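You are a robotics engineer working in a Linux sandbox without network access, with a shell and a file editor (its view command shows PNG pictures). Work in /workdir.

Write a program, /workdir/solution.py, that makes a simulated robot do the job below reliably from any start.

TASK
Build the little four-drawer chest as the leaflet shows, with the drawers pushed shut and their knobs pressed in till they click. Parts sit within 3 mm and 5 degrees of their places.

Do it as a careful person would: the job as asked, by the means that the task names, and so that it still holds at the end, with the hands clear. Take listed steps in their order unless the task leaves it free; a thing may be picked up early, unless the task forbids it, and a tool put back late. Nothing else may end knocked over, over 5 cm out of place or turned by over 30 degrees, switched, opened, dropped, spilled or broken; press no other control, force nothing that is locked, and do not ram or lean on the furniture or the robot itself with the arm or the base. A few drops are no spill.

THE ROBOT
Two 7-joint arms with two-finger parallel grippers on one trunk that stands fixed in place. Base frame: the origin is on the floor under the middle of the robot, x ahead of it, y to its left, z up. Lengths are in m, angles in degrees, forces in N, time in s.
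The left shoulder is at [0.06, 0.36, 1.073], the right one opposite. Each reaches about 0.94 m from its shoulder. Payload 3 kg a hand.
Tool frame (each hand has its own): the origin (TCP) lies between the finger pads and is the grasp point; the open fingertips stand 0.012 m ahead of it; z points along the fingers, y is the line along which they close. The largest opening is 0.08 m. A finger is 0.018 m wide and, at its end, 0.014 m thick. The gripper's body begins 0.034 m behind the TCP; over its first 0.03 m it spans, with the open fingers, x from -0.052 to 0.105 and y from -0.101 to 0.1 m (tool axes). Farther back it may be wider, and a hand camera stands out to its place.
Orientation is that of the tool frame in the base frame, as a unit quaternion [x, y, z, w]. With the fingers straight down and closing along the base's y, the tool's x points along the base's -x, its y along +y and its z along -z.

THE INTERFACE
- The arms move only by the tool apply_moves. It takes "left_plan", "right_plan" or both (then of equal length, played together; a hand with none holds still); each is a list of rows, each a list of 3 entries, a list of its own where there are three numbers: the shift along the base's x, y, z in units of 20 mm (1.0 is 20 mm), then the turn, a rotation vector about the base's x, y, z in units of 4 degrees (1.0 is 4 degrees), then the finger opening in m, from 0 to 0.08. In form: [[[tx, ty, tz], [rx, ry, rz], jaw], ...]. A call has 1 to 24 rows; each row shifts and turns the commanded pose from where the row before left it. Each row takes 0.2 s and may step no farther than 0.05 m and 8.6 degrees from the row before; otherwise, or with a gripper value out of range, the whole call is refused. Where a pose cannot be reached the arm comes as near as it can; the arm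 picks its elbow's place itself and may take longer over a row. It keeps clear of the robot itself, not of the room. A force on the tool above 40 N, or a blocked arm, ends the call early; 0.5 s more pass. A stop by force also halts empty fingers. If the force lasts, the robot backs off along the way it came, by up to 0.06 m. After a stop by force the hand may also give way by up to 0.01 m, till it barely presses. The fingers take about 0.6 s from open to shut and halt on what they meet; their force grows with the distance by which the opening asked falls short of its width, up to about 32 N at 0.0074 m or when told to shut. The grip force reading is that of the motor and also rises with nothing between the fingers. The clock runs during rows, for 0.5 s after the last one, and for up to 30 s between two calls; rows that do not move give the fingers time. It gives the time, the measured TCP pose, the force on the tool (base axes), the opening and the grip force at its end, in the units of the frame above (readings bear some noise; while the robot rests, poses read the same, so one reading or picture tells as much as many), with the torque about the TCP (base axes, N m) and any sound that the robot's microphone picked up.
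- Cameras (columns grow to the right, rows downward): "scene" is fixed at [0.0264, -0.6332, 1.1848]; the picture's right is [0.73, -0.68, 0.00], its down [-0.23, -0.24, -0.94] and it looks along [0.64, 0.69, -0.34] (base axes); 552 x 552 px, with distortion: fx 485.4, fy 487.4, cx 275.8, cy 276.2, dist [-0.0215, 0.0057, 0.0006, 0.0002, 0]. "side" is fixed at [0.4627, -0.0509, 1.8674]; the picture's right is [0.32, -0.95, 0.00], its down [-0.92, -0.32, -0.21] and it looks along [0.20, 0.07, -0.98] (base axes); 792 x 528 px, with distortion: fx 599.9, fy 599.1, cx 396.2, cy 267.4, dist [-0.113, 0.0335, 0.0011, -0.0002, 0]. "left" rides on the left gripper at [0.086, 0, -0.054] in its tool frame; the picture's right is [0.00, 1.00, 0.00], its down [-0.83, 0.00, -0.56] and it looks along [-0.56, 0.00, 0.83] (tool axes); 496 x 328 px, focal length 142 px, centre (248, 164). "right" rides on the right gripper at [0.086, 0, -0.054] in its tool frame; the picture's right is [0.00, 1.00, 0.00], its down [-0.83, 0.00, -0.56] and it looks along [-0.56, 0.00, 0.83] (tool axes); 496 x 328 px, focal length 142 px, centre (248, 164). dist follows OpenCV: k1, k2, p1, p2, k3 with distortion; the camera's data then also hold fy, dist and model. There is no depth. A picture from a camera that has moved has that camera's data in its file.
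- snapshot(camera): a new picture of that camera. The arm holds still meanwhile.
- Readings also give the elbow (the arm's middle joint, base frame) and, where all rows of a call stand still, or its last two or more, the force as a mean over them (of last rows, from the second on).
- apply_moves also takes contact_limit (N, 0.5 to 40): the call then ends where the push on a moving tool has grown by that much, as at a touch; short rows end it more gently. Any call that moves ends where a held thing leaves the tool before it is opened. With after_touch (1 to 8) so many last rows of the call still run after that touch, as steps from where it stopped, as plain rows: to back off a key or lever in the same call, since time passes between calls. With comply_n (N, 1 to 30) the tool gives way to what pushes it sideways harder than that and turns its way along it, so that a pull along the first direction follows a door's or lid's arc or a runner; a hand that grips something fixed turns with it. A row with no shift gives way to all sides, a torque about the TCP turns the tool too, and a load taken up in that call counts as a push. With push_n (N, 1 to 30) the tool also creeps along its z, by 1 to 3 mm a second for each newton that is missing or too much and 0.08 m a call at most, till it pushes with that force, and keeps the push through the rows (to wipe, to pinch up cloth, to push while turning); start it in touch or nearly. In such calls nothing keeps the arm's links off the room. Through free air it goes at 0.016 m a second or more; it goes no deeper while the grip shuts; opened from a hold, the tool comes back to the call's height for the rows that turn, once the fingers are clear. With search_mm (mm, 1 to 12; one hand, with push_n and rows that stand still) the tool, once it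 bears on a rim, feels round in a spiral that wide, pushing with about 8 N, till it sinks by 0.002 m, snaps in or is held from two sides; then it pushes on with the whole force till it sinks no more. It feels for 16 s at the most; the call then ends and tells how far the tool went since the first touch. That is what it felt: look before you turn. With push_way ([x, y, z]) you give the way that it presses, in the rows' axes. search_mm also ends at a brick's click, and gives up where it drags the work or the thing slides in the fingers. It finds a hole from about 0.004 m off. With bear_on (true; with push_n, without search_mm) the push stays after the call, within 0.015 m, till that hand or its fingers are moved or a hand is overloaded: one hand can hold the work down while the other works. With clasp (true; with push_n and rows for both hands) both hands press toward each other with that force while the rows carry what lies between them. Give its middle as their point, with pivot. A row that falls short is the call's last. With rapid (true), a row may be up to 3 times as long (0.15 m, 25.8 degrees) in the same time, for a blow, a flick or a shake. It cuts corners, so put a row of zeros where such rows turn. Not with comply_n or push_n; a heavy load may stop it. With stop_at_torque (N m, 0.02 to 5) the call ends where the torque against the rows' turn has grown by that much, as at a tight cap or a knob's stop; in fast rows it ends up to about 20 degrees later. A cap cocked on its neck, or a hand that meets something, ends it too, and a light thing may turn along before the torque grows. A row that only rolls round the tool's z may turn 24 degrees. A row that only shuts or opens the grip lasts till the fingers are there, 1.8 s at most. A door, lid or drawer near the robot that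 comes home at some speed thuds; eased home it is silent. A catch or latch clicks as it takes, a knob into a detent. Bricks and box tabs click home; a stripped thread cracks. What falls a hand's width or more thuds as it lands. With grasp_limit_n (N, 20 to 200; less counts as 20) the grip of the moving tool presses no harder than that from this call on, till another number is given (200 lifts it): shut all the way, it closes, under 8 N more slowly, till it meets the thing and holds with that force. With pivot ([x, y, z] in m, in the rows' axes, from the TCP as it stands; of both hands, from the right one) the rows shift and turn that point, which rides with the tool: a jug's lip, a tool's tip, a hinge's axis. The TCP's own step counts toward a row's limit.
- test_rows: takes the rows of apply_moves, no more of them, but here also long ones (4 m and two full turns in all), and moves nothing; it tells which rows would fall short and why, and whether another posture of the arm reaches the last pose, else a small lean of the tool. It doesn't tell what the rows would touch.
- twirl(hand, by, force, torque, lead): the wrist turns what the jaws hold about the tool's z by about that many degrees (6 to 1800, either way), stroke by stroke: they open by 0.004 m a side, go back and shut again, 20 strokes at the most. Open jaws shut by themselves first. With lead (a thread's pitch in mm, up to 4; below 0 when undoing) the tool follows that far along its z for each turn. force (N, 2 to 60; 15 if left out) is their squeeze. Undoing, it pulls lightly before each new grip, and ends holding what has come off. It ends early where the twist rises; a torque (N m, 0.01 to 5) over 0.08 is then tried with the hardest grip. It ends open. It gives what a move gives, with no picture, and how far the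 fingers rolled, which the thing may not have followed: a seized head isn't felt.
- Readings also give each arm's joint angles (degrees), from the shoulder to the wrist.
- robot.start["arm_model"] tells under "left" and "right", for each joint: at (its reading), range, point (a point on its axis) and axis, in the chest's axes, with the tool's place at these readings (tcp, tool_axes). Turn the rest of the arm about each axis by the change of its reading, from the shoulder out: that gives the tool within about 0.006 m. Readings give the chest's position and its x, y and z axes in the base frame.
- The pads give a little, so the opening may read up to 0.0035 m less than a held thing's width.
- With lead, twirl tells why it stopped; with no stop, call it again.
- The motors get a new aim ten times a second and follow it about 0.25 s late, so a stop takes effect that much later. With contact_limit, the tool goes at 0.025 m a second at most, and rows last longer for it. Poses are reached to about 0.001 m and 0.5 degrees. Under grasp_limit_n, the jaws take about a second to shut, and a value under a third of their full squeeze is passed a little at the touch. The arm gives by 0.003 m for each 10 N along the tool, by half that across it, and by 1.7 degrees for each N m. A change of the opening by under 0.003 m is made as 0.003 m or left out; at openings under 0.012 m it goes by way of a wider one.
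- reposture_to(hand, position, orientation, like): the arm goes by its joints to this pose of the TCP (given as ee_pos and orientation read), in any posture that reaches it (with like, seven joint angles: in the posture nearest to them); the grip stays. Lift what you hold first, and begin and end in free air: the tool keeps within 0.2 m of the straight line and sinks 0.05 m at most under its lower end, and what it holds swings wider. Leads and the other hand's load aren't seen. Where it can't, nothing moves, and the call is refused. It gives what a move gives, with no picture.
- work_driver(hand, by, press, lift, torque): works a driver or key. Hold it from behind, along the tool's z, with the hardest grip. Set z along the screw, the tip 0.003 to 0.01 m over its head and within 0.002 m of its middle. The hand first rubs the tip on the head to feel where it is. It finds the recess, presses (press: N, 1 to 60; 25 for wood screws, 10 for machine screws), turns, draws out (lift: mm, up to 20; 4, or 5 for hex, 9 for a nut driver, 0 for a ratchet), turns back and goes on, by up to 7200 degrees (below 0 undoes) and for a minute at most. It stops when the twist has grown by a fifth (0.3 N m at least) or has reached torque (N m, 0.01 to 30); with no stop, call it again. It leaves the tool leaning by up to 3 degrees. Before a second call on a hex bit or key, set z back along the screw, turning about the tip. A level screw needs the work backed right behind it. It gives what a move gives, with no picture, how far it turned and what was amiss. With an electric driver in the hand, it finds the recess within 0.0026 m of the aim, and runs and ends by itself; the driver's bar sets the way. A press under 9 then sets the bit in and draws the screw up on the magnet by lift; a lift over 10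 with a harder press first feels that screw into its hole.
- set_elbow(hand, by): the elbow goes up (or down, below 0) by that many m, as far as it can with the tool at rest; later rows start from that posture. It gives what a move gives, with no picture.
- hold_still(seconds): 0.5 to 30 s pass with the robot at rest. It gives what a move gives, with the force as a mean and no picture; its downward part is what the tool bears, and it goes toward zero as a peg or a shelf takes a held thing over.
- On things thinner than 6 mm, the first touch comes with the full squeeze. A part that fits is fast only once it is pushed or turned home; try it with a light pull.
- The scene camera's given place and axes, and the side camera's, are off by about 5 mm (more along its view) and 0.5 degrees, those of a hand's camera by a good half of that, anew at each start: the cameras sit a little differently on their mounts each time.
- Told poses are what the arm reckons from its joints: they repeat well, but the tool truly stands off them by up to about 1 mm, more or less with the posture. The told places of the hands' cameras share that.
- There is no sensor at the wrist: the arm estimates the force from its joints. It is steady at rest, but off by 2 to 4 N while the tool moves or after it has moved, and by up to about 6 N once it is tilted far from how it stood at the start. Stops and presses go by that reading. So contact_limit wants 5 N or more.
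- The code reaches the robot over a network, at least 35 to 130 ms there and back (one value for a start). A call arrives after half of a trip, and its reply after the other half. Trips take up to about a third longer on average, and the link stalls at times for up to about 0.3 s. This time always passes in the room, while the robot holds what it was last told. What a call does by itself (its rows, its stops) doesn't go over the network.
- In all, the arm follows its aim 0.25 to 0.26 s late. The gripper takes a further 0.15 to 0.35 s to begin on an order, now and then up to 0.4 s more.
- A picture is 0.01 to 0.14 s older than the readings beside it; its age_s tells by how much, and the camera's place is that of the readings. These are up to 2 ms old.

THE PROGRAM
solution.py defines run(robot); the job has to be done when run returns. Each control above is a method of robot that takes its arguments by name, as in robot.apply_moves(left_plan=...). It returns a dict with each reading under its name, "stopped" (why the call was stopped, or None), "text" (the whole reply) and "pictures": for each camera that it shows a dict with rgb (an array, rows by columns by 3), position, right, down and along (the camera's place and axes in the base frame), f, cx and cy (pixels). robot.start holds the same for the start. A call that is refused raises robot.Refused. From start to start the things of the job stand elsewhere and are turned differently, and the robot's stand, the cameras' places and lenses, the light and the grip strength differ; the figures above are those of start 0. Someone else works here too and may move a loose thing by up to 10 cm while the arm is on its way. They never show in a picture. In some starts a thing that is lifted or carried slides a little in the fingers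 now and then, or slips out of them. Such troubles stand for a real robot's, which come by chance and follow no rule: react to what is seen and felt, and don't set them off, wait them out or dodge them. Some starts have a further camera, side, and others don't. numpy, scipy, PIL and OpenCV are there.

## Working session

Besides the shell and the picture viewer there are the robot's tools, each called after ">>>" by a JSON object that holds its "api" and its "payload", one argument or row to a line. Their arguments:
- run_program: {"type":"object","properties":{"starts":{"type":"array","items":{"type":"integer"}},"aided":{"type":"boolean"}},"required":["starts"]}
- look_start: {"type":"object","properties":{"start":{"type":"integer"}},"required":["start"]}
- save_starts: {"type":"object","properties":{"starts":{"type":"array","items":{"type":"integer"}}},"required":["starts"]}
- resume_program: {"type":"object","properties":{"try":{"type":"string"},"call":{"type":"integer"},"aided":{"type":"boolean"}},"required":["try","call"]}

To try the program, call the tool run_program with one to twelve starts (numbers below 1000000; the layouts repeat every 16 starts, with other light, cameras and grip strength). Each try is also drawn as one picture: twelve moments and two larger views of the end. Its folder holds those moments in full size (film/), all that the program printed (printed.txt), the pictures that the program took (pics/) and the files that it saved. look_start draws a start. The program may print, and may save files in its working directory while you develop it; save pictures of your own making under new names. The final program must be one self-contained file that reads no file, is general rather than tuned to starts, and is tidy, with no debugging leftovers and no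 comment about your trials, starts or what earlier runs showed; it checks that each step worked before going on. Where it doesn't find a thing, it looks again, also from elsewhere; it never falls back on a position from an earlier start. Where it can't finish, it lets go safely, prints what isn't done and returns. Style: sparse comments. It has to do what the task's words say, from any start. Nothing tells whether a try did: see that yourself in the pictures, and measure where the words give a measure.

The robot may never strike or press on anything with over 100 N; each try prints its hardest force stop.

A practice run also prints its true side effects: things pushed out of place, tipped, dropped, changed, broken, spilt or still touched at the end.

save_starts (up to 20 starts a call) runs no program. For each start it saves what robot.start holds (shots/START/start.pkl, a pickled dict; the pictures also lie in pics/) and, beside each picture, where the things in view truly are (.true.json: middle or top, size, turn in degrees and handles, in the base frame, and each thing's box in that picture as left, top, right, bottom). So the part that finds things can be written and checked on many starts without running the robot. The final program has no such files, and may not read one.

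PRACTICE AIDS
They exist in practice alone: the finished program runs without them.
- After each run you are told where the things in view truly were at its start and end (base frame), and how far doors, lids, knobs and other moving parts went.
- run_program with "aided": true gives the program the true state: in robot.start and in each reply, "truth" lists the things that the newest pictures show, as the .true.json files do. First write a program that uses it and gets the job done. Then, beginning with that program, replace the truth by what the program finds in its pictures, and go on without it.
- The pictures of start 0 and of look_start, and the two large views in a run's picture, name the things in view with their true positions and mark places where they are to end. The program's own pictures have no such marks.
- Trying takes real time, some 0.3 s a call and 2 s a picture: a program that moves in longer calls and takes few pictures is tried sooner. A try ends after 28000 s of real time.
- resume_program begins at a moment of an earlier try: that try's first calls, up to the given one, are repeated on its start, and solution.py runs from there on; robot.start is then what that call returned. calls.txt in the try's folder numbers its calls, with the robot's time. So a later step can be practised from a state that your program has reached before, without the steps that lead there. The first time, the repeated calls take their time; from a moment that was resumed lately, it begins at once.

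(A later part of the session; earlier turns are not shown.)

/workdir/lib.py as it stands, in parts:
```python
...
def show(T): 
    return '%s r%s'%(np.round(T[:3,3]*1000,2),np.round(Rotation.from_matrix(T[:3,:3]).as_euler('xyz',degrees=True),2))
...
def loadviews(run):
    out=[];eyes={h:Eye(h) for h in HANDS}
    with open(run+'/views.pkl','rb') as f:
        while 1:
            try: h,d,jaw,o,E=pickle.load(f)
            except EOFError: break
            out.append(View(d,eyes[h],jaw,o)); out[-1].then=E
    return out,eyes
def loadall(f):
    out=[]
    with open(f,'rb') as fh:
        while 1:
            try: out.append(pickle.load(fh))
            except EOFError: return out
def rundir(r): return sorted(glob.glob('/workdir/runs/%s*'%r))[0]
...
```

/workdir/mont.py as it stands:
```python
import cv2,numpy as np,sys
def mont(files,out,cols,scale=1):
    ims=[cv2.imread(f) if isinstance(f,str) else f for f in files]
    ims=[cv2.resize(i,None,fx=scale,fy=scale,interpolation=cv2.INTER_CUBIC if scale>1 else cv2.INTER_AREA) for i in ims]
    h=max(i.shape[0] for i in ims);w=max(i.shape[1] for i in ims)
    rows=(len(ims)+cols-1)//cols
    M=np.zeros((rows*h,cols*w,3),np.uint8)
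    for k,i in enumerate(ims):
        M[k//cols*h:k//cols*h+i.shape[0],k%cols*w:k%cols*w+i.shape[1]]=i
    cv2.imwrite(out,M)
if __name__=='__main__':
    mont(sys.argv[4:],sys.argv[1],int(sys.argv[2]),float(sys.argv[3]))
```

```bash
cd /workdir && cat src/g_world.py; cat x0.py; cat tv.py; ls runs | tail -12
```

```text
# ---------------------------------------------------------------- the bench and what is on it

FACING = turn("z", -90)
GOOD = 0.45
DOWEL_SEATS = [mm(x, 0, 104) for x in (-PITCH, PITCH)]
DRAWER_SEATS = [mm(x, -3.5, z) for z in (22, 73) for x in (-PITCH / 2, PITCH / 2)]
KNOB_SEAT = mm(0, -52, 22)


class Part(Thing):
    """A part of the chest; seat is its pose on the plinth, home its pose on the rack or board that holds it."""

    def __init__(self, name, shape, seat=None, holder=None, home=None):
        super().__init__(name, shape)
        self.seat, self.holder, self.home = seat, holder, home
        self.fitted, self.origin, self.gripped, self.colours = False, None, None, None


class World:
    def __init__(self):
        self.bench, self.leaflet = Thing("bench", BENCH), Thing("leaflet", BENCH)
        self.rack, self.board = rack, board = Thing("rack", RACK), Thing("board", BOARD)
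        self.chest = Part("plinth", PLINTH, np.eye(4))
        self.panels = [Part("left side panel", LEFT_SIDE, mm(-PITCH, 3, 14), rack, mm(-99, -82, 9)),
                       Part("right side panel", RIGHT_SIDE, mm(PITCH, 3, 14), rack, mm(31, -82, 9)),
                       Part("middle panel", MIDDLE, mm(0, -3.5, 14), rack, mm(-34, -85, 9)),
                       Part("back panel", BACK, mm(0, 47.3, 22), rack, mm(106, -70, 9) @ turn("z", 90))]
        self.dowels = [Part("dowel", DOWEL) for _ in DOWEL_SEATS]
        self.top = Part("top", TOP, mm(0, 0, 118))
        self.drawers = [Part("drawer", DRAWER, None, board, mm(x, 47, 9)) for x in COLUMNS]
        self.knobs = [Part("knob", KNOB, None, board, mm(x - 0.6, -79, 18)) for x in COLUMNS]
        self.parts = [self.chest, *self.panels, *self.dowels, self.top, *self.drawers, *self.knobs]
        self.walls = joined([(PLINTH, np.eye(4))] + [(part.shape, part.seat) for part in self.panels])
        self.carcass = joined([(self.walls, np.eye(4)), (TOP, self.top.seat)])

    @property
    def level(self):
        return self.bench.pose[2, 3]

    @property
    def scene(self):
        """Everything with a known pose that can hide something."""
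        return [t for t in [self.rack, self.board] + self.parts if t.pose is not None]

    @property
    def fitted(self):
        return [part for part in self.parts if part.fitted]

    def obstacles(self, *but):
        return [t for t in self.scene + [self.bench, self.leaflet] if t.pose is not None and not t.hand and t not in but]

    def ground(self, points):
        """The height of the flat surface under the points."""
        over = [(np.abs(move(inv(t.pose), points)) < t.shape.high)[..., :2].all(-1) for t in (self.rack, self.board)]
        return self.level + 9 * MM * np.any(over, 0)

    def stood(self, pose, shape):
        """The pose raised or lowered till the shape rests on the surface under its middle."""
        return raised(pose, self.ground(move(pose, shape.middle)) - move(pose, shape.points)[:, 2].min())

    def vacant(self, part, pose, margin=-2.5 * MM):
        core = move(pose, 0.75 * part.shape.points + 0.25 * part.shape.middle)
        return not any(touch(part.shape, pose, t.shape, t.pose, margin)
                       or t in self.parts and t.shape.distance(move(inv(t.pose), core)).min() == 0
                       for t in self.obstacles(part, self.leaflet, *self.fitted * (part is self.chest)))

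    def gap_middle(self, x):
        """The bench's y halfway between rack and board at its x, and the side that the rack is on."""
        back, sides = inv(self.bench.pose), []
        for plate in (self.rack, self.board):
            points = move(back @ plate.pose, plate.shape.points)
            points = points[np.abs(points[:, 0] - x) < 0.08]
            sides.append(points[np.abs(points[:, 1]).argmin(), 1])
        return np.mean(sides), np.sign(sides[0] - sides[1])

    def free_places(self, part, rests, plinths=()):
        """Places on level ground where the part, turned like one of the rests, stands well apart. The nearest first."""
        points = np.vstack([move(t.pose, t.shape.points) for t in self.obstacles(part, self.bench, self.leaflet)])
        points = np.vstack([points[points[:, 2] > self.level + 0.012]] + [move(T, PLINTH.points) for T in plinths])
        tree, shape, places = cKDTree(points[:, :2]), part.shape, []
        spots = np.mgrid[0.035:0.2 + 0.1 * (not plinths):0.012, -0.4:0.4:0.012, 0:1].reshape(3, -1).T
        spots = move(self.bench.pose, spots[np.abs(spots[:, 1] - self.gap_middle(0.14)[0]) > 0.145 * bool(plinths)])
        spots = spots[tree.query(spots[:, :2])[0] > 0.034]
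        for p, rest in itertools.product(spots[np.argsort(np.linalg.norm(spots - part.pose[:3, 3], axis=1))], rests):
            T = self.stood(frame(p, rest[:3, :3]) @ frame(-shape.middle), shape)
            plan = move(T, shape.points[::9])
            margin = np.vstack([plan + (a, b, 0) for a in (-0.008, 0.008) for b in (-0.008, 0.008)])
            if (all(np.any(np.greater(apart(T, other), (shape.radius / 2 + 0.017, 1))) for other in places)
                    and tree.query(plan[:, :2])[0].min() > 0.028 and np.ptp(self.ground(margin)) == 0
                    and move(inv(self.bench.pose), plan)[:, 0].min() > 0 and self.vacant(part, raised(T, 0.002), 0)
                    and not any(touch(PLINTH, P, shape, T) for P in plinths)):
                places.append(T)
                yield T
                if len(places) == 8 * len(rests):
                    return

    def attach(self, part, seat):
        """Notes the part as fitted. Those of the carcass become one shape with the plinth."""
        part.seat, part.fitted, part.hand = seat, True, None
        if part.holder is not self.board:
            part.pose = None
            built = [(p.shape, p.seat) for p in self.fitted if p.holder is not self.board]
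            self.chest.shape = joined([(PLINTH, np.eye(4))] + built)
        self.follow_chest()

    def follow_chest(self):
        for part in self.drawers + self.knobs:
            if part.fitted:
                part.pose = self.chest.pose @ part.seat

    def chart(self, views, scene=(), cell=2 * MM):
        return Chart(views, self.bench.pose, (-0.04, 0.42, -0.56, 0.56), cell, scene)

    def best_views(self, views, thing):
        points, others = move(thing.pose, thing.shape.points[::7]), [t for t in self.scene if t is not thing]
        return sorted(views, key=lambda v: -v.sees(points, others).sum() / apart(v.camera, thing.pose)[0] ** 2)[:4]

    def choose(self, views, thing, poses, spread=ON_BENCH, enough=GOOD):
        """Gives the thing the best matching of the poses, or none."""
        outcomes = [(0.0, None)]
        for thing.pose in poses:
            fit(self.best_views(views, thing), {thing: spread}, self.scene)
            outcomes.append((thing.match * thing.count / (thing.count + 15), thing.pose))
        thing.match, thing.pose = max(outcomes, key=lambda o: o[0])
        if thing.match < enough:
            thing.pose = None
        return thing.pose is not None

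    def find_fixtures(self, views):
        """Finds rack and board, each as one shape with the parts that it holds."""
        chart, found = self.chart(views), []
        for plate in (self.rack, self.board):
            stored = [(part.shape, part.home) for part in self.parts if part.holder is plate]
            loaded = Thing(plate.name, joined([(plate.shape, np.eye(4))] + stored, 3))
            places = chart.scan(loaded.shape, np.eye(4), np.arange(-115, -64, 1.5), np.arange(-16, 9, 4) * MM, 2)
            self.choose(views, loaded, [T for _, T in places], sigmas(20, 20, 5, 0, 0, 10), 0.3)
            found.append(loaded)
        if all(loaded.pose is not None for loaded in found):
            self.rack.pose, self.board.pose = (loaded.pose for loaded in found)
            self.set_level((self.rack.pose[2, 3] + self.board.pose[2, 3]) / 2)
            return True

    def set_level(self, z):
        self.bench.pose = at_height(self.bench.pose, z)
        for thing in self.scene:
            thing.pose = self.stood(thing.pose, thing.shape) if thing in self.parts else at_height(thing.pose, z)

    def find_leaflet(self, views):
        """The leaflet as steps that lean back from its white foot."""
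        chart = Chart(views, self.bench.pose, (0.28, 0.46, -0.56, 0.56), 4 * MM, self.scene)
        light = chart.blend(0, lambda picture: picture.min(2, keepdims=True), 0.1)[..., 0]
        white = ndimage.binary_opening(light > 0.75 * np.percentile(light, 96), iterations=2)
        cells = chart.corner + np.argwhere(white & (white.sum(1, keepdims=True) > 25)) * chart.cell
        if len(cells):
            front, y = cells[:, 0].min(), np.median(cells[:, 1])
            boxes = [(front + 0.3 * z, 0.6, y - 0.33, y + 0.33, z, z + 0.03) for z in np.arange(0, 0.3, 0.03)]
            self.leaflet.shape, self.leaflet.pose = Shape(np.array(boxes) / MM, step=12), self.bench.pose

    def find_by_edges(self, views, part):
        places = self.chart(views).scan(part.shape, np.eye(4), np.arange(0, 360, 3), (0, 0.009), 12)
        poses = [T for _, T in sorted(places, key=lambda place: -place[0])
                 if abs(self.ground(T[:3, 3]) - T[2, 3]) < 2 * MM and self.vacant(part, T, -5 * MM)]
        poses = [T @ turn("z", a) for T in poses[:3] for a in (0, 180)]
        poses += [T for T in [part.origin] if T is not None and self.vacant(part, T)]
        poses = [T for T in poses if part.pose is None or T[:3, 0] @ part.pose[:3, 0] > 0]
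        if self.choose(views, part, poses) and part.shape is PLINTH and self.slot_contrast(views) < 0:
            self.choose(views, part, [part.pose @ turn("z", 180)])
        return part.pose is not None

    def find_fallen(self, views, part, last):
        """A dropped part may lie in any way: it is sought by its colour, then fitted by its edges."""
        others, shape = self.obstacles(part, self.leaflet), part.shape
        chart = self.chart([tinted(view, part.colours, others, self.level + 0.024) for view in views], others, 4 * MM)
        free = (T for T in tumbles(chart, shape, last)
                if all(t.shape.holds(move(inv(t.pose) @ T, shape.core)).mean() < 0.2 for t in others))
        poses, outcomes = list(itertools.islice(free, 6)), [(0.0, 0.0, None)]
        for size, kept in ((6, 3), (8, 2), (4, 1), (2, 1)):
            fits = []
            for part.pose in [X for T in poses for X in shape.alike(T) if apart(last, X)[1] < 135]:
                spread = hinged(sigmas(*[size] * 6), frame(-part.pose[:3, :3] @ shape.middle))
                match = locate(self.best_views(views, part), part, spread, self.scene, 2)
                fits.append((match * part.count ** 0.2 * (1 - apart(last, part.pose)[1] / 800), match, part.pose))
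            outcomes += fits
            poses = [T for *_, T in sorted(fits, key=lambda o: -o[0])[:kept]]
        _, part.match, part.pose = max(outcomes, key=lambda o: o[0])
        return part.match > 0.55

    def slot_contrast(self, views):
        """The plinth's slots are darker than its face, so this is below 0 if it is taken the wrong way round."""
        spots = np.array([(x + dx, y + dy, 22) for x, y in ((0, -46.7), (-PITCH, 53.2), (PITCH, 53.2))
                          for dx in (-3, 0, 3) for dy in (-1, 0, 1)]) * MM
        slots, faces = (move(self.chest.pose, spots * (a, a, 1)) for a in (1, -1))
        total = count = 0
        for view in views:
            dark, light = (np.log(view.sample(view.project(p)[None]).mean(2)[0].clip(0) + 5) for p in (slots, faces))
            weight = view.sees(slots + MM * UP, self.scene) * view.sees(faces + MM * UP, self.scene)
            weight = weight / apart(view.camera, self.chest.pose)[0] ** 4
            total, count = total + weight @ (light - dark), count + weight.sum()
        return total / (count + 1e-6)

    def find_dowel(self, views, dowel):
        """Dowels are too thin for a scan of edges: it takes pale spots with a bright top, and fits the edges there."""
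        others = [part for part in self.obstacles(dowel) if part in self.parts]
        chart, outcomes = self.chart(views, others), [(0.075, None)]
        for lift in (0, 0.009):
            body = np.minimum(*(chart.blend(lift + z, paleness) for z in (0.018, 0.028)))
            score = cv2.GaussianBlur(np.sqrt(body * chart.blend(lift + 0.03, glint)), (0, 0), 1)
            score -= np.maximum(*(cv2.morphologyEx(score, cv2.MORPH_OPEN, np.ones(n)) for n in ((1, 13), (13, 1))))
            score -= 2 * ndimage.median_filter(score, 15)
            for cell in peaks(score, 7, 20):
                dowel.pose = frame(chart.points(cell, lift)[0])
                room = min(part.shape.distance(move(inv(part.pose) @ dowel.pose, DOWEL.middle / 2)) for part in others)
                grounds = self.ground(move(dowel.pose, DOWEL.points[::6]))
                if score[tuple(cell)] > 0.09 and room > 5 * MM and np.abs(grounds - dowel.pose[2, 3]).min() < 2 * MM:
                    locate(self.best_views(views, dowel), dowel, sigmas(6, 6, 0, 0, 0, 0), self.scene)
                    worth = score[tuple(cell)] * dowel.match * dowel.count / (dowel.count + 15)
                    if self.vacant(dowel, raised(dowel.pose, 4 * MM), -1.5 * MM):
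                        outcomes.append((worth, dowel.pose))
        dowel.match, dowel.pose = max(outcomes, key=lambda o: o[0])
        return dowel.pose is not None

    def find_knob(self, views, knob):
        """Knobs shine too much for a scan of edges: it matches their plan with what has the colour of brass."""
        chart = self.chart(views, [part for part in self.obstacles(knob) if part in self.parts])
        outcomes, yaws = [(0.1, None)], np.arange(0, 360, 7.5)
        grid = np.mgrid[-22:22.1:0.5, -22:22.1:0.5, 0:1].reshape(3, -1).T * MM
        for lift in (0, 0.009):
            brass, scores = chart.blend(lift + 0.009, brassiness)[..., 0], []
            for yaw in yaws:
                spots = move(turn("z", -yaw), grid)[:, None]
                plan = ((spots > KNOB.solids[..., 0]) & (spots < KNOB.solids[..., 1])).all(2).any(1).reshape(89, 89)
                plan = cv2.GaussianBlur(plan.astype(np.float32), (0, 0), 2)[::4, ::4]
                rim = cv2.dilate(plan, np.ones((7, 7))) - plan
                scores.append(cv2.filter2D(brass, -1, plan / plan.sum() - rim / rim.sum()))
            best = np.max(scores, 0)
            for i, j in peaks(best, 9, 12):
                yaw = yaws[np.argmax([score[i, j] for score in scores])]
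                pose = frame(chart.points((i, j), lift + 0.009)[0], self.bench.pose[:3, :3]) @ turn("z", yaw)
                if abs(self.ground(pose[:3, 3]) - self.level - lift) < 2 * MM and self.vacant(knob, pose):
                    outcomes.append((best[i, j], pose))
        knob.match, knob.pose = max(outcomes, key=lambda o: o[0])
        return knob.pose is not None

    def find(self, views, part):
        last = part.pose
        {DOWEL: self.find_dowel, KNOB: self.find_knob}.get(part.shape, self.find_by_edges)(views, part)
        standing = part.match, part.pose
        if part.origin is not None and part.colours is not None and part.match < 0.75:
            if not self.find_fallen(views, part, last) or part.match < standing[0] + 0.08:
                part.match, part.pose = standing
        return part.pose is not None

    def take_stock(self, views, eyes):
        """Finds the parts, then refines them together with the cameras. Returns those not found."""
        stored = [part for part in self.parts if part.holder]
        for part in stored:
            part.pose = part.holder.pose @ part.home
        for part in (self.chest, self.top):
            self.find_by_edges(views, part)
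        for lift in (2, 2, 0):
            free = {thing: sigmas(2, 2, lift, 0, 0, 1) for thing in self.scene}
            fit(views, free | {eye: sigmas(1, 1, 1, 0.3, 0.3, 0.3) for eye in eyes}, reaches=(2, 1.2))
            sunk = [p.pose[2, 3] - self.stood(p.pose, p.shape)[2, 3] for p in self.scene if p in self.parts]
            self.set_level((self.rack.pose[2, 3] + self.board.pose[2, 3]) / 2 + np.median(sunk))
        for part in self.panels + self.drawers + [self.top] * (self.top.pose is not None):
            part.colours = palette(views, part, self.obstacles(part))
        for dowel in self.dowels:
            self.find_dowel(views, dowel)
        self.find_leaflet(views)
        return [part for part in self.parts if part.pose is None]
import time, traceback
def note(x):
    with open('trace.txt','a') as f: f.write('# %s\n'%x)
_attempt=Job.attempt
def _att(self,step,*a):
    note('# '+step.__name__)
    _attempt(self,step,*a)
    print('%s%.0f'%(step.__name__[4:7],self.arms[0].state['time_s']),end=' ')
Job.attempt=_att
_T=Trouble.__init__
def _t(self,m,*a):
    _T(self,m,*a); note('TROUBLE '+m); job=_JOB[0]; W=job.world
    e=dict(msg=m,state={k:v for k,v in job.arms[0].state.items() if k!='pictures'},bench=W.bench.pose,leaflet=(W.leaflet.shape.boxes,W.leaflet.pose),rack=W.rack.pose,board=W.board.pose,
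           parts=[(p.pose,p.hand,p.fitted,p.seat) for p in W.parts],station=job.station,steadying=job.steadying and job.steadying.hand,eyes=[a.eye.pose for a in job.arms],jaws=[a.jaw for a in job.arms],nviews=_N[0])
    with open('troubles.pkl','ab') as f: pickle.dump(e,f)
_JOB=[None]; _J=Job.__init__
def _j(self,r): _J(self,r); _JOB[0]=self
Job.__init__=_j
Trouble.__init__=_t
def _event(job,kind,view,thing,before):
    W=job.world
    e=dict(kind=kind,n=view.n,i=W.parts.index(thing),before=before,after=thing.pose,match=thing.match,eye=view.eye.pose,rack=W.rack.pose,board=W.board.pose,
           parts=[(p.pose,p.hand,p.fitted,p.seat) for p in W.parts],truth=view.truth,t=job.arms[0].state['time_s'])
    with open('events.pkl','ab') as f: pickle.dump(e,f)
def _err(view,thing):
    if not view.truth: return ''
    c=move(view.placed(thing),(PLINTH if thing.name=='plinth' else thing.shape).middle)
    d=min((np.array(t['centre'])-c for t in view.truth if 'centre' in t and (thing.name.split()[0] in t['name'])),key=np.linalg.norm,default=np.ones(3))
    return ' TRUE%s'%np.round(d*1e3,1)
_sight=Seer.sight
def _s(self,view,thing,*a,**k):
    b=thing.pose
    try: d=_sight(self,view,thing,*a,**k)
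    finally:
        note('sight v%d %s m%.2f %s%s'%(view.n,thing.name,thing.match,show(thing.pose),_err(view,thing))); _event(self,'sight',view,thing,b)
    return d
Seer.sight=_s
_sd=Seer.sight_dowel
def _s3(self,arm,dowel,here):
    b=dowel.pose
    try: _sd(self,arm,dowel,here)
    finally:
        view=_V[0]; note('sight v%d dowel m%.2f %s%s'%(view.n,dowel.match,show(dowel.pose),_err(view,dowel))); _event(self,'sight',view,dowel,b)
Seer.sight_dowel=_s3; _V=[None]
_sh=Seer.sight_held
def _s2(self,view,part):
    b=part.pose; _sh(self,view,part); arm=self.arms[HANDS.index(part.hand)]
    note('held v%d %s m%.2f off %s%s'%(view.n,part.name,part.match,show(arm.grip_used.pose@part.pose),_err(view,part))); _event(self,'held',view,part,b)
Seer.sight_held=_s2
_V2=View.__init__; _N=[0]; _TRUTH=[None]
def _num(self,*a,**k):
    _V2(self,*a,**k); self.n=_N[0]; _N[0]+=1; self.truth=_TRUTH[0]; _V[0]=self
View.__init__=_num
_cf=Arm.can_follow
def _c(self,*poses):
    chain=(self.aim,)+poses; rows=[self.row(between(A,B)) for A,B in zip(chain,poses)]
    try: text=self.robot.test_rows(**{self.hand+'_plan':rows})['text']
    except self.robot.Refused as e: note('refused %s'%e); return False
    if 'fall short' in text: note('test %s n%d %s'%(self.hand[0],len(rows),text[:110].replace('\n',' ')))
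    return 'fall short' not in text
Arm.can_follow=_c
_ro=Mover.route
def _r(self,arm,B,*a):
    w=_ro(self,arm,B,*a)
    if w is None: note('noroute %s %s'%(arm.hand[0],show(B)))
    return w
Mover.route=_r
_run=run
def run(robot):
    class Spy:
        def __getattr__(s,k): return getattr(robot,k)
        def snapshot(s,**k):
            r=robot.snapshot(**k); _TRUTH[0]=r.get('truth'); return r
    try: _run(Spy())
    except Exception: print(traceback.format_exc()[-900:])
"""compact trace: tv.py run t0 t1 [all]"""
import sys,re,glob
d=sorted(glob.glob('runs/%s*'%sys.argv[1]))[0]; t0,t1=float(sys.argv[2]),float(sys.argv[3]); t=0; full=len(sys.argv)>4
L=open(d+'/trace.txt').read().split('\n'); 
def sq(l):
    l=re.sub(r'\s+',' ',l).replace('[ ','[').replace(' ]',']').replace("'",'').replace('apply ','').replace('contact_limit','cl')
    l=re.sub(r', push_way: \[.*?\]','',l); l=re.sub(r'stopped in row (\d+) \(\w+ hand\): the force on the tool changed.*',r'TOUCH\1',l)
    l=re.sub(r'(\d)\.([ \]])',r'\1\2',l).replace('w0.0','w').replace('r[0 0 ','r[').replace('r[-0 0 ','r[').replace(' side panel','').replace(' panel','')
    l=re.sub(r'the \w+ tool went since the first touch: ','went',l).replace('push_n','p').replace('search_mm','S').replace('r[0 -0 ','r[').replace('r[-0 -0 ','r[').replace(' TRUE',' T').replace('# sight','#S').replace('# held','#H')
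    return l[:150]
for i,l in enumerate(L):
    if not l: continue
    l,_,q=l.partition(' @')
    if sys.argv[-1]=='q': l=re.sub(r' F\[.*','',l)+' '+q.replace(', ',' ')
    l=re.sub(r'(\| )?hardest press of base[^|]*(\| )?','',l)
    if l[0]!='#': t=float(l.split()[0])
    if t0<=t<=t1:
        nxt=L[i+1] if i+1<len(L) else ''
        plain=l[0]!='#' and '{' not in l and re.search(r'w0\.\d+ *$',l)
        if full or not plain or '{' in nxt: print(sq(l))
054_start67
055_start67
056_start67
057_start68
058_start67
059_start68
060_start67
060_start68
060_start69
060_start70
060_start73
060_start74
```

```bash
cd /workdir && python3 tv.py 060_start68 0 260 all | cut -c1-140 | head -150
```

```text
# # find_bench
4.0 l n13 [409.3 366.8 1132.7] r[-179.9 -0 -178.7] F[0.8 -0.1 -1.3] w801 
6.4 r n8 [532.5 -110.5 1033.2] r[-179.9 -0 -179.1] F[-0.1 -0.5 -0.8] w801 
10.4 r n16 [410.6 -353.2 1132.9] r[179.9 0.1 -178.5] F[0.8 1.4 -0.1] w801 
14.9 l n19 [659.5 91.6 1032.9] r[-179.9 -0 -178.7] F[-1.4 -0.9 -1.7] w801 
# # survey
17.1 r n3 [410.1 -360.5 1091.8] r[179.9 0.1 180] F[-1.3 1.3 0.7] w801 
20.4 l n13 [684.9 267.8 950.9] r[180 0 -179.9] F[-0.1 -1.5 -0.2] w801 
23.9 l n13 [715.9 197.7 951] r[179.9 -0.2 109.5] F[0.1 -0.2 -0.8] w801 
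29.1 l n22 [715.9 297.1 950.7] r[-179.9 0.1 -110] F[-0.4 -2.7 -1.5] w801 
32.7 l n14 [765.7 248.8 951.3] r[179.9 20 179.9] F[-0.8 -1.6 -1] w801 
33.5 l n1 [765.7 247 951.4] r[179.9 20 179.9] F[-0.6 -1.8 -0.6] w801 
36.5 l n11 [675 27.6 950.3] r[180 0 180] F[-0.1 -0.9 -1.1] w801 
41.3 l n20 [409.4 358.9 1091.7] r[180 0.1 180] F[-0.1 -1.6 -0.7] w801 
46.4 r n22 [745.3 -1.9 930.7] r[-179.8 14.9 130] F[-0.2 -1.2 0.3] w801 
50.7 r n17 [745.9 -21.8 931.8] r[-179.9 14.7 -130.3] F[0.5 1.2 -1.9] w801 
51.5 r n1 [744.5 -22.4 930.7] r[-179.9 15.2 -129.7] F[0.9 -0.2 -1.2] w801 
54.7 r n12 [715 -202.4 910.7] r[179.8 0.1 -179.7] F[-0.2 0.5 0.3] w801 
58.1 r n13 [744.7 -192.2 910.5] r[179.8 -0 -110.1] F[0.1 -0.5 -1.2] w801 
61.5 r n13 [773.9 -302 910.5] r[-179.9 15.2 -179.9] F[0.7 0.4 0] w801 
64.9 r n13 [744.1 -342.4 910.5] r[179.9 0.1 110.1] F[0.5 0.6 0.3] w801 
99.4 r n19 [409.6 -360 1088.2] r[-179.9 0.5 179.9] F[1.5 0.1 0.2] w801 
103.8 l n18 [684.9 267.6 948.4] r[180 0.1 180] F[-0.7 -1.1 -0.4] w801 
107.2 l n13 [715.5 197.4 949.1] r[179.9 0.1 110] F[-0.1 1.1 -2.6] w801 
112.7 l n23 [715.7 297.3 949] r[-179.8 -0.1 -110.2] F[0.2 -1.8 -1.9] w801 
116.5 l n15 [765.5 248 949.4] r[179.8 19.9 -179.9] F[-0.4 -0.5 -1.5] w801 
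119.6 l n11 [674.6 28.1 948.6] r[-179.9 -0.2 179.9] F[-0.7 -0.3 -1.7] w801 
124.3 l n20 [410.1 360.2 1088.3] r[-179.9 -0.2 180] F[1.3 -1.9 -0.9] w801 
129.6 r n22 [744.8 -2.3 928.6] r[-179.8 14.8 129.8] F[0.1 1.1 0.6] w801 
133.8 r n17 [745 -22.1 929] r[179.7 14.9 -130.1] F[-0.1 -0.3 0.2] w801 
135.3 r set_e n0 {hand: right, by: 0.25} [745 -22.3 930.3] r[179.9 15 -130.1] F[0.1 0.3 0.1] w801 right hand out of reach, approached as far
138.3 r n11 [714.9 -201.9 908.8] r[-179.8 0 -180] F[1.1 0 0.8] w801 
141.7 r n13 [743.7 -192.3 907.3] r[-179.9 -0.1 -110.1] F[-1.3 0.1 -0.3] w801 
142.5 r n1 [745.2 -192 909.5] r[-179.9 -0.1 -110.1] F[-0.7 0.6 -1.4] w801 
146.1 r n14 [775.5 -302.3 909.8] r[179.8 15.2 -179.8] F[0 0.2 -1.4] w801 
149.7 r n14 [744.9 -342.1 908.7] r[179.9 -0.1 110] F[1.1 -0.1 -0.5] w801 
156.8 r n20 [410.1 -360.2 1088.6] r[179.9 0.1 -179.8] F[1.1 0.5 0.2] w801 
160.9 l n17 [655 327.9 908.4] r[179.8 -0.2 -159.9] F[0.4 -1.8 -2.1] w801 
164.4 l n13 [685.5 257.4 909] r[180 0.1 129.8] F[-0.9 0.9 -1.7] w801 
169.9 l n23 [685.8 357.8 908.6] r[-179.8 0 -90.2] F[-1 -3 -0.4] w801 
173.5 l n14 [735.5 307.7 908.9] r[-179.8 20.1 -160] F[0.2 -0.3 -2.3] w801 
176.6 l n11 [644.9 88.1 908.9] r[-179.9 -0.1 -160] F[0.5 0.1 -1.4] w801 
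179.9 l n12 [715.2 57.3 888.6] r[-179.9 15.1 150.1] F[-0.3 -0.8 -0.2] w801 
184.3 l n17 [715.1 37.8 888.4] r[179.7 15.3 -110.2] F[-0.6 -0.2 -1.3] w801 
190.1 l n24 [532 359 1088.6] r[178.2 3.1 -166.1] F[0.2 -1 -1.6] w801 
191.7 l n5 [410.1 359.6 1088.6] r[179.9 0.2 179.8] F[0 -0.9 -1.1] w801 
196.5 r n20 [685.2 -142.6 868.3] r[180 -0.2 -160.5] F[0.7 0.5 1] w801 
197.9 l set_e n0 {hand: left, by: 0.25} [410 359 1088.7] r[179.9 0.2 179.8] F[0.3 -1.6 -1.8] w801 left hand out of reach, approached as far 
201.3 r n13 [715.1 -132.6 868.9] r[-179.9 -0.2 -90.2] F[-0.2 0.4 -0.2] w801 
204.9 r n14 [744 -243 868.9] r[-179.7 15.1 -160] F[-0.5 1.4 -0.8] w801 
208.6 r n14 [714.3 -282.7 869] r[180 0 130.2] F[0.6 0.4 -0.8] w801 
# # bring_plinth
217.4 r n17 [641.9 32 810.2] r[-180 -0.1 179.9] F[0 0.4 0.6] w238 
218.2 r n1 [642 32.2 791.3] r[-180 -0.1 179.9] F[0.7 0.6 -0.8] w238 
221.7 r n14 [641.2 32.5 790.5] r[180 0 99.8] F[0.1 -0.8 -0.5] w238 
225.1 r n14 [641.5 32.9 790.7] r[179.9 0 -179.8] F[0 0.5 -0.6] w238 
#S v39 dowel m1.00 [642.4 31.8 738.8] r[-0] T[-0.4 1.2 1.2]
225.9 r n1 [642.7 32 784.9] r[179.9 0 -179.8] F[1.1 -0.1 0.6] w238 
227.4 r n5 {cl: 6} [642.4 31.5 760.9] r[179.9 0 -179.9] F[-0.9 1.1 0.4] w238 
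228.8 r n1 [642.4 31.6 760.8] r[179.9 0 -179.9] F[-0.9 1.2 0.5] w080 
229.8 r n2 [642.4 31.6 760.9] r[179.9 0 -179.9] F[-0.9 1.2 0.3] w080 
231.3 r n5 [641.8 31.6 773.3] r[179.9 0 -179.9] F[-1.3 1.4 -1.3] w080 
235.2 r n16 [591.5 -162 779.3] r[179.9 0 -179.9] F[0 0.8 -1.6] w080 
#H v40 dowel m0.48 off [0.1 0.2 -0.1] r[0] T[-0.4 0.5 1.3]
236.1 r n1 [592.1 -162.9 779.3] r[179.9 0 -179.9] F[0 1 -1.5] w080 
237.9 r n6 {cl: 5} [592.3 -162.1 760.8] r[179.9 0 -179.9] F[-0.3 1.3 0] w080 TOUCH6
239.1 r n1 [591.9 -162.8 760.7] r[179.9 0 -179.8] F[0.1 1.2 0.1] w241 
239.8 r n1 [591.9 -162.8 760.6] r[179.9 0 -179.8] F[0.1 1.2 0.1] w241 
241.4 r n5 [591.8 -162.6 800.5] r[179.9 0 -179.8] F[0.1 0.4 -1] w241 
#S v41 dowel m1.00 [591.8 -162.3 738.8] r[-0] T[0.2 0.3 1.2]
245.7 r n15 [747 -72.7 832.1] r[-179.8 -21.9 -97] F[0.4 -1.2 -1.7] w598 
#S v42 plinth m0.88 [757.2 -6.8 738.8] r[83.7] T[0.8 -0.2 1.2]
247.6 r n6 [746.3 -72.8 791.2] r[-179.8 -21.9 -96.4] F[0.5 -0.1 0.2] w598 
#S v43 plinth m0.82 [757.2 -7 738.8] r[83.8] T[0.8 -0 1.2]
248.7 r n1 [747.7 -73.2 780.8] r[-179.7 -21.9 -96.5] F[0 0.1 0.1] w598 
249.4 r n1 [746.4 -72.3 779.2] r[179.9 -22.3 -95.8] F[0.6 0.3 -0.1] w598 
250.8 r n3 {cl: 6} [747 -72.5 771.7] r[179.7 -22.3 -95.8] F[0.6 -0.8 0.4] w598 TOUCH3
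252.0 r n3 {p: 8} [747.1 -72.5 771.7] r[179.8 -22.4 -95.8] F[-2.8 -2.5 8.9] w602 
257.3 r n24 {p: 8} [664.9 -64.3 771.8] r[-179.9 -22 -125.7] F[0.6 -0.8 8.2] w598 
```

```bash
cd /workdir && cat runs/060_start68/printed.txt | head -30; python3 tv.py 060_start68 260 900 | grep -n -i "trouble\|# #\|dowel\|back" | cut -c1-140 | head -60; cat q12.py; cat lib.py
```

```text
_be15 ey209 g_p274 pan312 pan344 pan377 The back panel stands 36 mm proud of its place.
pan431 dow509 trouble: no way to take a dowel
trouble: no way to take a dowel
trouble: no way to take a dowel
trouble: the dowel was not found
trouble: no way to take a dowel
Not finished: no way to take a dowel - not fitted: dowel, top, drawer, drawer, drawer, drawer, knob, knob, knob, knob
5:# # fit_panel
18:# # fit_panel
32:# # fit_panel
46:# # fit_panel
47:#S v61 back m0.79 [647.8 154.7 747.8] r[0.7] T[0.2 -0.7 1.4]
48:#S v62 back m0.69 [654.9 154.7 747.9] r[0.5] T[-6.9 -0.7 1.4]
49:#S v63 back m0.81 [654.5 154.6 747.8] r[0.7] T[-6.5 -0.6 1.4]
51:#H v64 back m0.88 off [2 0 1.8] r[0 -2.9 -0] T[-0.2 5 -0.7]
53:#H v65 back m0.87 off [1.8 0.1 1.9] r[0.1 -2.8 -0] T[-0.2 5.6 -1]
75:# # fit_dowel
76:#S v69 dowel m1.00 [592.5 -162 738.8] r[-0] T[-0.5 -0 1.2]
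79:#H v70 dowel m0.85 off [0.2 -0.1 0.3] r[0] T[0.1 -0.2 1.4]
81:#H v71 dowel m0.89 off [0.2 -0.1 0.2] r[0] T[0.1 -0.3 0.6]
94:# # fit_dowel
95:# TROUBLE no way to take a dowel
98:# TROUBLE no way to take a dowel
101:# TROUBLE no way to take a dowel
108:# TROUBLE the dowel was not found
"""replay survey: level"""
from lib import *
import sys,time
from multiprocessing import Pool
def prep(d):
    V,eyes=loadviews(d); n0=min(loadall(d+'/events.pkl')[0]['n'],15); W=World()
    level=1.073-0.29; mat=find_mat(V[:4],level); W.bench.pose=find_mat(V[:4],bench_height(V[:4],mat))
    for e in eyes.values(): calibrate_on_fingers(e,V[:2]+V[4:n0])
    return W,V[4:n0],eyes
def one(d):
    W,V,eyes=prep(d); z0=W.level; t=time.time()
    ok=W.find_fixtures(V); z1=W.level
    if not ok: return d[-11:]+' no fixtures'
    lost=W.take_stock(V,list(eyes.values()))
    return '%s n%d mat %.1f fix %.1f stock %.1f  match %.2f lost %d  %.0fs'%(d[-11:],len(V),z0*1e3,z1*1e3,W.level*1e3,np.mean([p.match for p in W.parts]),len(lost),time.time()-t)
if __name__=='__main__':
    ds=[d for r in sys.argv[1:] for d in sorted(glob.glob('/workdir/runs/%s*'%r)) if glob.glob(d+'/events.pkl')]
    for l in Pool(2).imap(one,ds): print(l,flush=True)
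import glob,pickle,json
exec(''.join(open(f).read() for f in sorted(glob.glob('/workdir/src/[a-z]_*.py'))))
from mont import mont
def overlay(v,things,scale=3,crop=None,scene=(),dots=True):
    im=np.clip(255*(v.rgb[:,:,::-1]/255.)**0.75,0,255).astype(np.uint8)
    im=cv2.resize(im,None,fx=scale,fy=scale,interpolation=cv2.INTER_CUBIC)
    allp=[]
    for t in things:
        if t.pose is None: continue
        P,px,n,l,_=v.edges(t,list(things)+list(scene),crowd=0)
        allp.append(px)
        if dots:
            for p in px: cv2.circle(im,tuple(np.round(((p+0.5)*scale-0.5)*16).astype(int)),12,(255,255,0),-1,cv2.LINE_AA,4)
    if crop=='auto':
        a=np.vstack(allp); crop=(max(0,a[:,0].min()-8),a[:,0].max()+8,max(0,a[:,1].min()-8),a[:,1].max()+8) if len(a) else None
    if crop: im=im[int(crop[2]*scale):int(crop[3]*scale),int(crop[0]*scale):int(crop[1]*scale)]
    return np.ascontiguousarray(im[::-1,::-1])
def truth_things(truth):
    out=[]
    for t in [t for t in truth if 'foot_top_z' in t]:
        x,y,z=t['centre']; T=flat(x,y,t['foot_top_z'][0],t['yaw']); n=t['name']
        m={'chest plinth':(PLINTH,mm(0,0,0)),'left side panel':(LEFT_SIDE,mm(-3,0,0)),'right side panel':(RIGHT_SIDE,mm(3,0,0)),'middle panel':(MIDDLE,mm(0,0,0)),'back panel':(BACK,mm(0,0,0)),'dowel':(DOWEL,mm(0,0,0)),'chest top':(TOP,mm(0,0,0)),'small drawer':(DRAWER,mm(0,0,0)),'drawer knob':(KNOB,mm(0,0,10))}
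        if n in m: out.append(Thing(n,m[n][0],T@m[n][1]))
    return out
def show(T): 
    return '%s r%s'%(np.round(T[:3,3]*1000,2),np.round(Rotation.from_matrix(T[:3,:3]).as_euler('xyz',degrees=True),2))
def loadlog(f):
    log=pickle.load(open(f,'rb')); eyes={h:Eye(h) for h in HANDS}
    views=[View(p,eyes[h],r[h+'_gripper_width']) for h,r,p,t in log]
    return log,eyes,views
np.set_printoptions(suppress=True,linewidth=160)
def loadfit(run):
    log,eyes,views=loadlog(run+'/log.pkl')
    th=truth_things(max([l[3] for l in log],key=len))
    E,Ps=pickle.load(open(run+'/fit.pkl','rb'))
    for h in eyes: eyes[h].pose=E[h]
    for t,P in zip(th,Ps): t.pose=P
    return views,th
def fuse(pairs,ax,val,ur,vr,res=0.1,grid=5,dmax=0.2,scene=(),gamma=0.7):
    """pairs (view,thing); plane axis ax = val (mm) in the part's frame"""
    us=np.arange(ur[0],ur[1],res);vs=np.arange(vr[1],vr[0],-res)
    a,b=[i for i in range(3) if i!=ax]
    P=np.zeros((len(vs),len(us),3));P[...,a]=us[None];P[...,b]=vs[:,None];P[...,ax]=val
    S=np.zeros((len(vs),len(us),3));W=np.zeros((len(vs),len(us),1))+1e-9
    for v,t in pairs:
        T=v.placed(t); X=move(T,P*MM); d=X.mean((0,1))-v.camera[:3,3]; D=np.linalg.norm(d)
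        if D>dmax: continue
        c=abs(T[:3,ax]@d/D)
        Xs=X[::5,::5]; m=v.sees(Xs.reshape(-1,3),scene).reshape(Xs.shape[:2])
        m=cv2.resize(m.astype(np.float32),X.shape[1::-1])[...,None]*(c/D**2)**3
        im=v.sample(v.project(X)); S+=im*m; W+=m
    im=np.clip(255*(np.clip(S/W,0,255)/255)**gamma,0,255).astype(np.uint8)[...,::-1].copy()
    for g in np.arange(np.ceil(ur[0]/grid),ur[1]/grid)*grid:
        x=int(round((g-ur[0])/res)); cv2.putText(im,str(int(g)),(x-8,12),0,0.35,(0,255,255))
        for h in np.arange(np.ceil(vr[0]/grid),vr[1]/grid)*grid: cv2.circle(im,(x,int(round((vr[1]-h)/res))),1,(255,255,0),-1)
    for h in np.arange(np.ceil(vr[0]/grid),vr[1]/grid)*grid: cv2.putText(im,str(int(h)),(0,int(round((vr[1]-h)/res))+4),0,0.35,(0,255,255))
    return im
def loadpic(f,eye,jaw=0.08):
    d=json.load(open(f[:-4]+'.json')); d['rgb']=cv2.imread(f)[:,:,::-1]
    return View(d,eye,jaw)
def loadviews(run):
    out=[];eyes={h:Eye(h) for h in HANDS}
    with open(run+'/views.pkl','rb') as f:
        while 1:
            try: h,d,jaw,o,E=pickle.load(f)
            except EOFError: break
            out.append(View(d,eyes[h],jaw,o)); out[-1].then=E
    return out,eyes
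def loadall(f):
    out=[]
    with open(f,'rb') as fh:
        while 1:
            try: out.append(pickle.load(fh))
            except EOFError: return out
def rundir(r): return sorted(glob.glob('/workdir/runs/%s*'%r))[0]
def setworld(W,e):
    W.rack.pose,W.board.pose=e['rack'],e['board']
    if 'bench' in e:
        W.bench.pose=e['bench']; W.leaflet.shape=Shape(e['leaflet'][0].reshape(-1,6)/MM,step=12); W.leaflet.pose=e['leaflet'][1]
    for p,(pose,hand,fitted,seat) in zip(W.parts,e['parts']):
        if fitted: W.attach(p,seat)
        p.pose,p.hand=pose,hand
    return W
def job_from(run,i,start=None):
    import mock
    e=loadall(rundir(run)+'/troubles.pkl')[i]; n=int(rundir(run).split('start')[-1])%16
    f=mock.Fake(n); f.start.update({k:v for k,v in e['state'].items() if k!='pictures'}); 
    for h in HANDS: f.q[h]=np.radians(f.start[h+'_joint angles']); f.T[h]=frame(f.start[h+'_ee_pos'],Rotation.from_quat(f.start[h+'_orientation']).as_matrix())
    chest=frame(f.start['chest position'],np.array(f.start['chest axes']).T); f.ch={h:Chain(f.start['arm_model'][h],chest) for h in HANDS}
    j=Job(f); setworld(j.world,e); j.station=e['station']
    for a,jaw,E in zip(j.arms,e['jaws'],e['eyes']):
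        a.jaw=jaw; a.eye.pose=E; a.held=next((p for p in j.world.parts if p.hand==a.hand),None)
        if e['steadying']==a.hand: j.steadying=a
    return j
```

```bash
cd /workdir && export OMP_NUM_THREADS=1 && cat > g7.py <<'EOF'
from lib import *
import sys
d=rundir(sys.argv[1]); ev=loadall(d+'/events.pkl'); e=ev[0]
print([ (np.round(p[0][:3,3]*1e3) if p[0] is not None else None) for p in e['parts'][5:7]])
tr={}
for x in ev:
    for t in x['truth'] or []:
        if 'dowel' in t['name']: print(x['n'],t['centre'],end='; ')
    if x['n']>50: break
print()
print(show(e['rack']), show(e['parts'][0][0]))
V,eyes=loadviews(d)
ims=[V[i].rgb[::-1,::-1,::-1] for i in (8,9,10,31,32,33)]
cv2.imwrite('/tmp/a.png',cv2.resize(np.vstack([np.hstack(ims[:3]),np.hstack(ims[3:])]).astype(np.uint8),None,fx=1.2,fy=1.2))
EOF
python3 g7.py 060_start68
```

```text
[array([642.,  32., 739.]), array([752., 129., 748.])]
39 [0.642, 0.033, 0.755]; 39 [0.752, 0.129, 0.764]; 40 [0.591, -0.162, 0.773]; 40 [0.752, 0.129, 0.764]; 41 [0.592, -0.162, 0.755]; 41 [0.752, 0.129, 0.764]; 42 [0.592, -0.162, 0.755]; 42 [0.752, 0.129, 0.764]; 43 [0.592, -0.162, 0.755]; 43 [0.752, 0.129, 0.764]; 44 [0.592, -0.162, 0.755]; 44 [0.752, 0.129, 0.764]; 45 [0.592, -0.162, 0.755]; 45 [0.752, 0.129, 0.764]; 46 [0.592, -0.162, 0.755]; 46 [0.752, 0.129, 0.764]; 47 [0.592, -0.162, 0.755]; 47 [0.752, 0.129, 0.764]; 47 [0.592, -0.162, 0.755]; 47 [0.752, 0.129, 0.764]; 48 [0.592, -0.162, 0.755]; 48 [0.752, 0.129, 0.764]; 48 [0.592, -0.162, 0.755]; 48 [0.752, 0.129, 0.764]; 49 [0.592, -0.162, 0.755]; 49 [0.752, 0.129, 0.764]; 50 [0.592, -0.162, 0.755]; 50 [0.752, 0.129, 0.764]; 51 [0.592, -0.162, 0.755]; 51 [0.752, 0.129, 0.764]; 
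[717.52 262.02 738.81] r[ -0.    -0.   -89.29] [757.81  -6.51 738.81] r[ 0.    0.   83.52]
```

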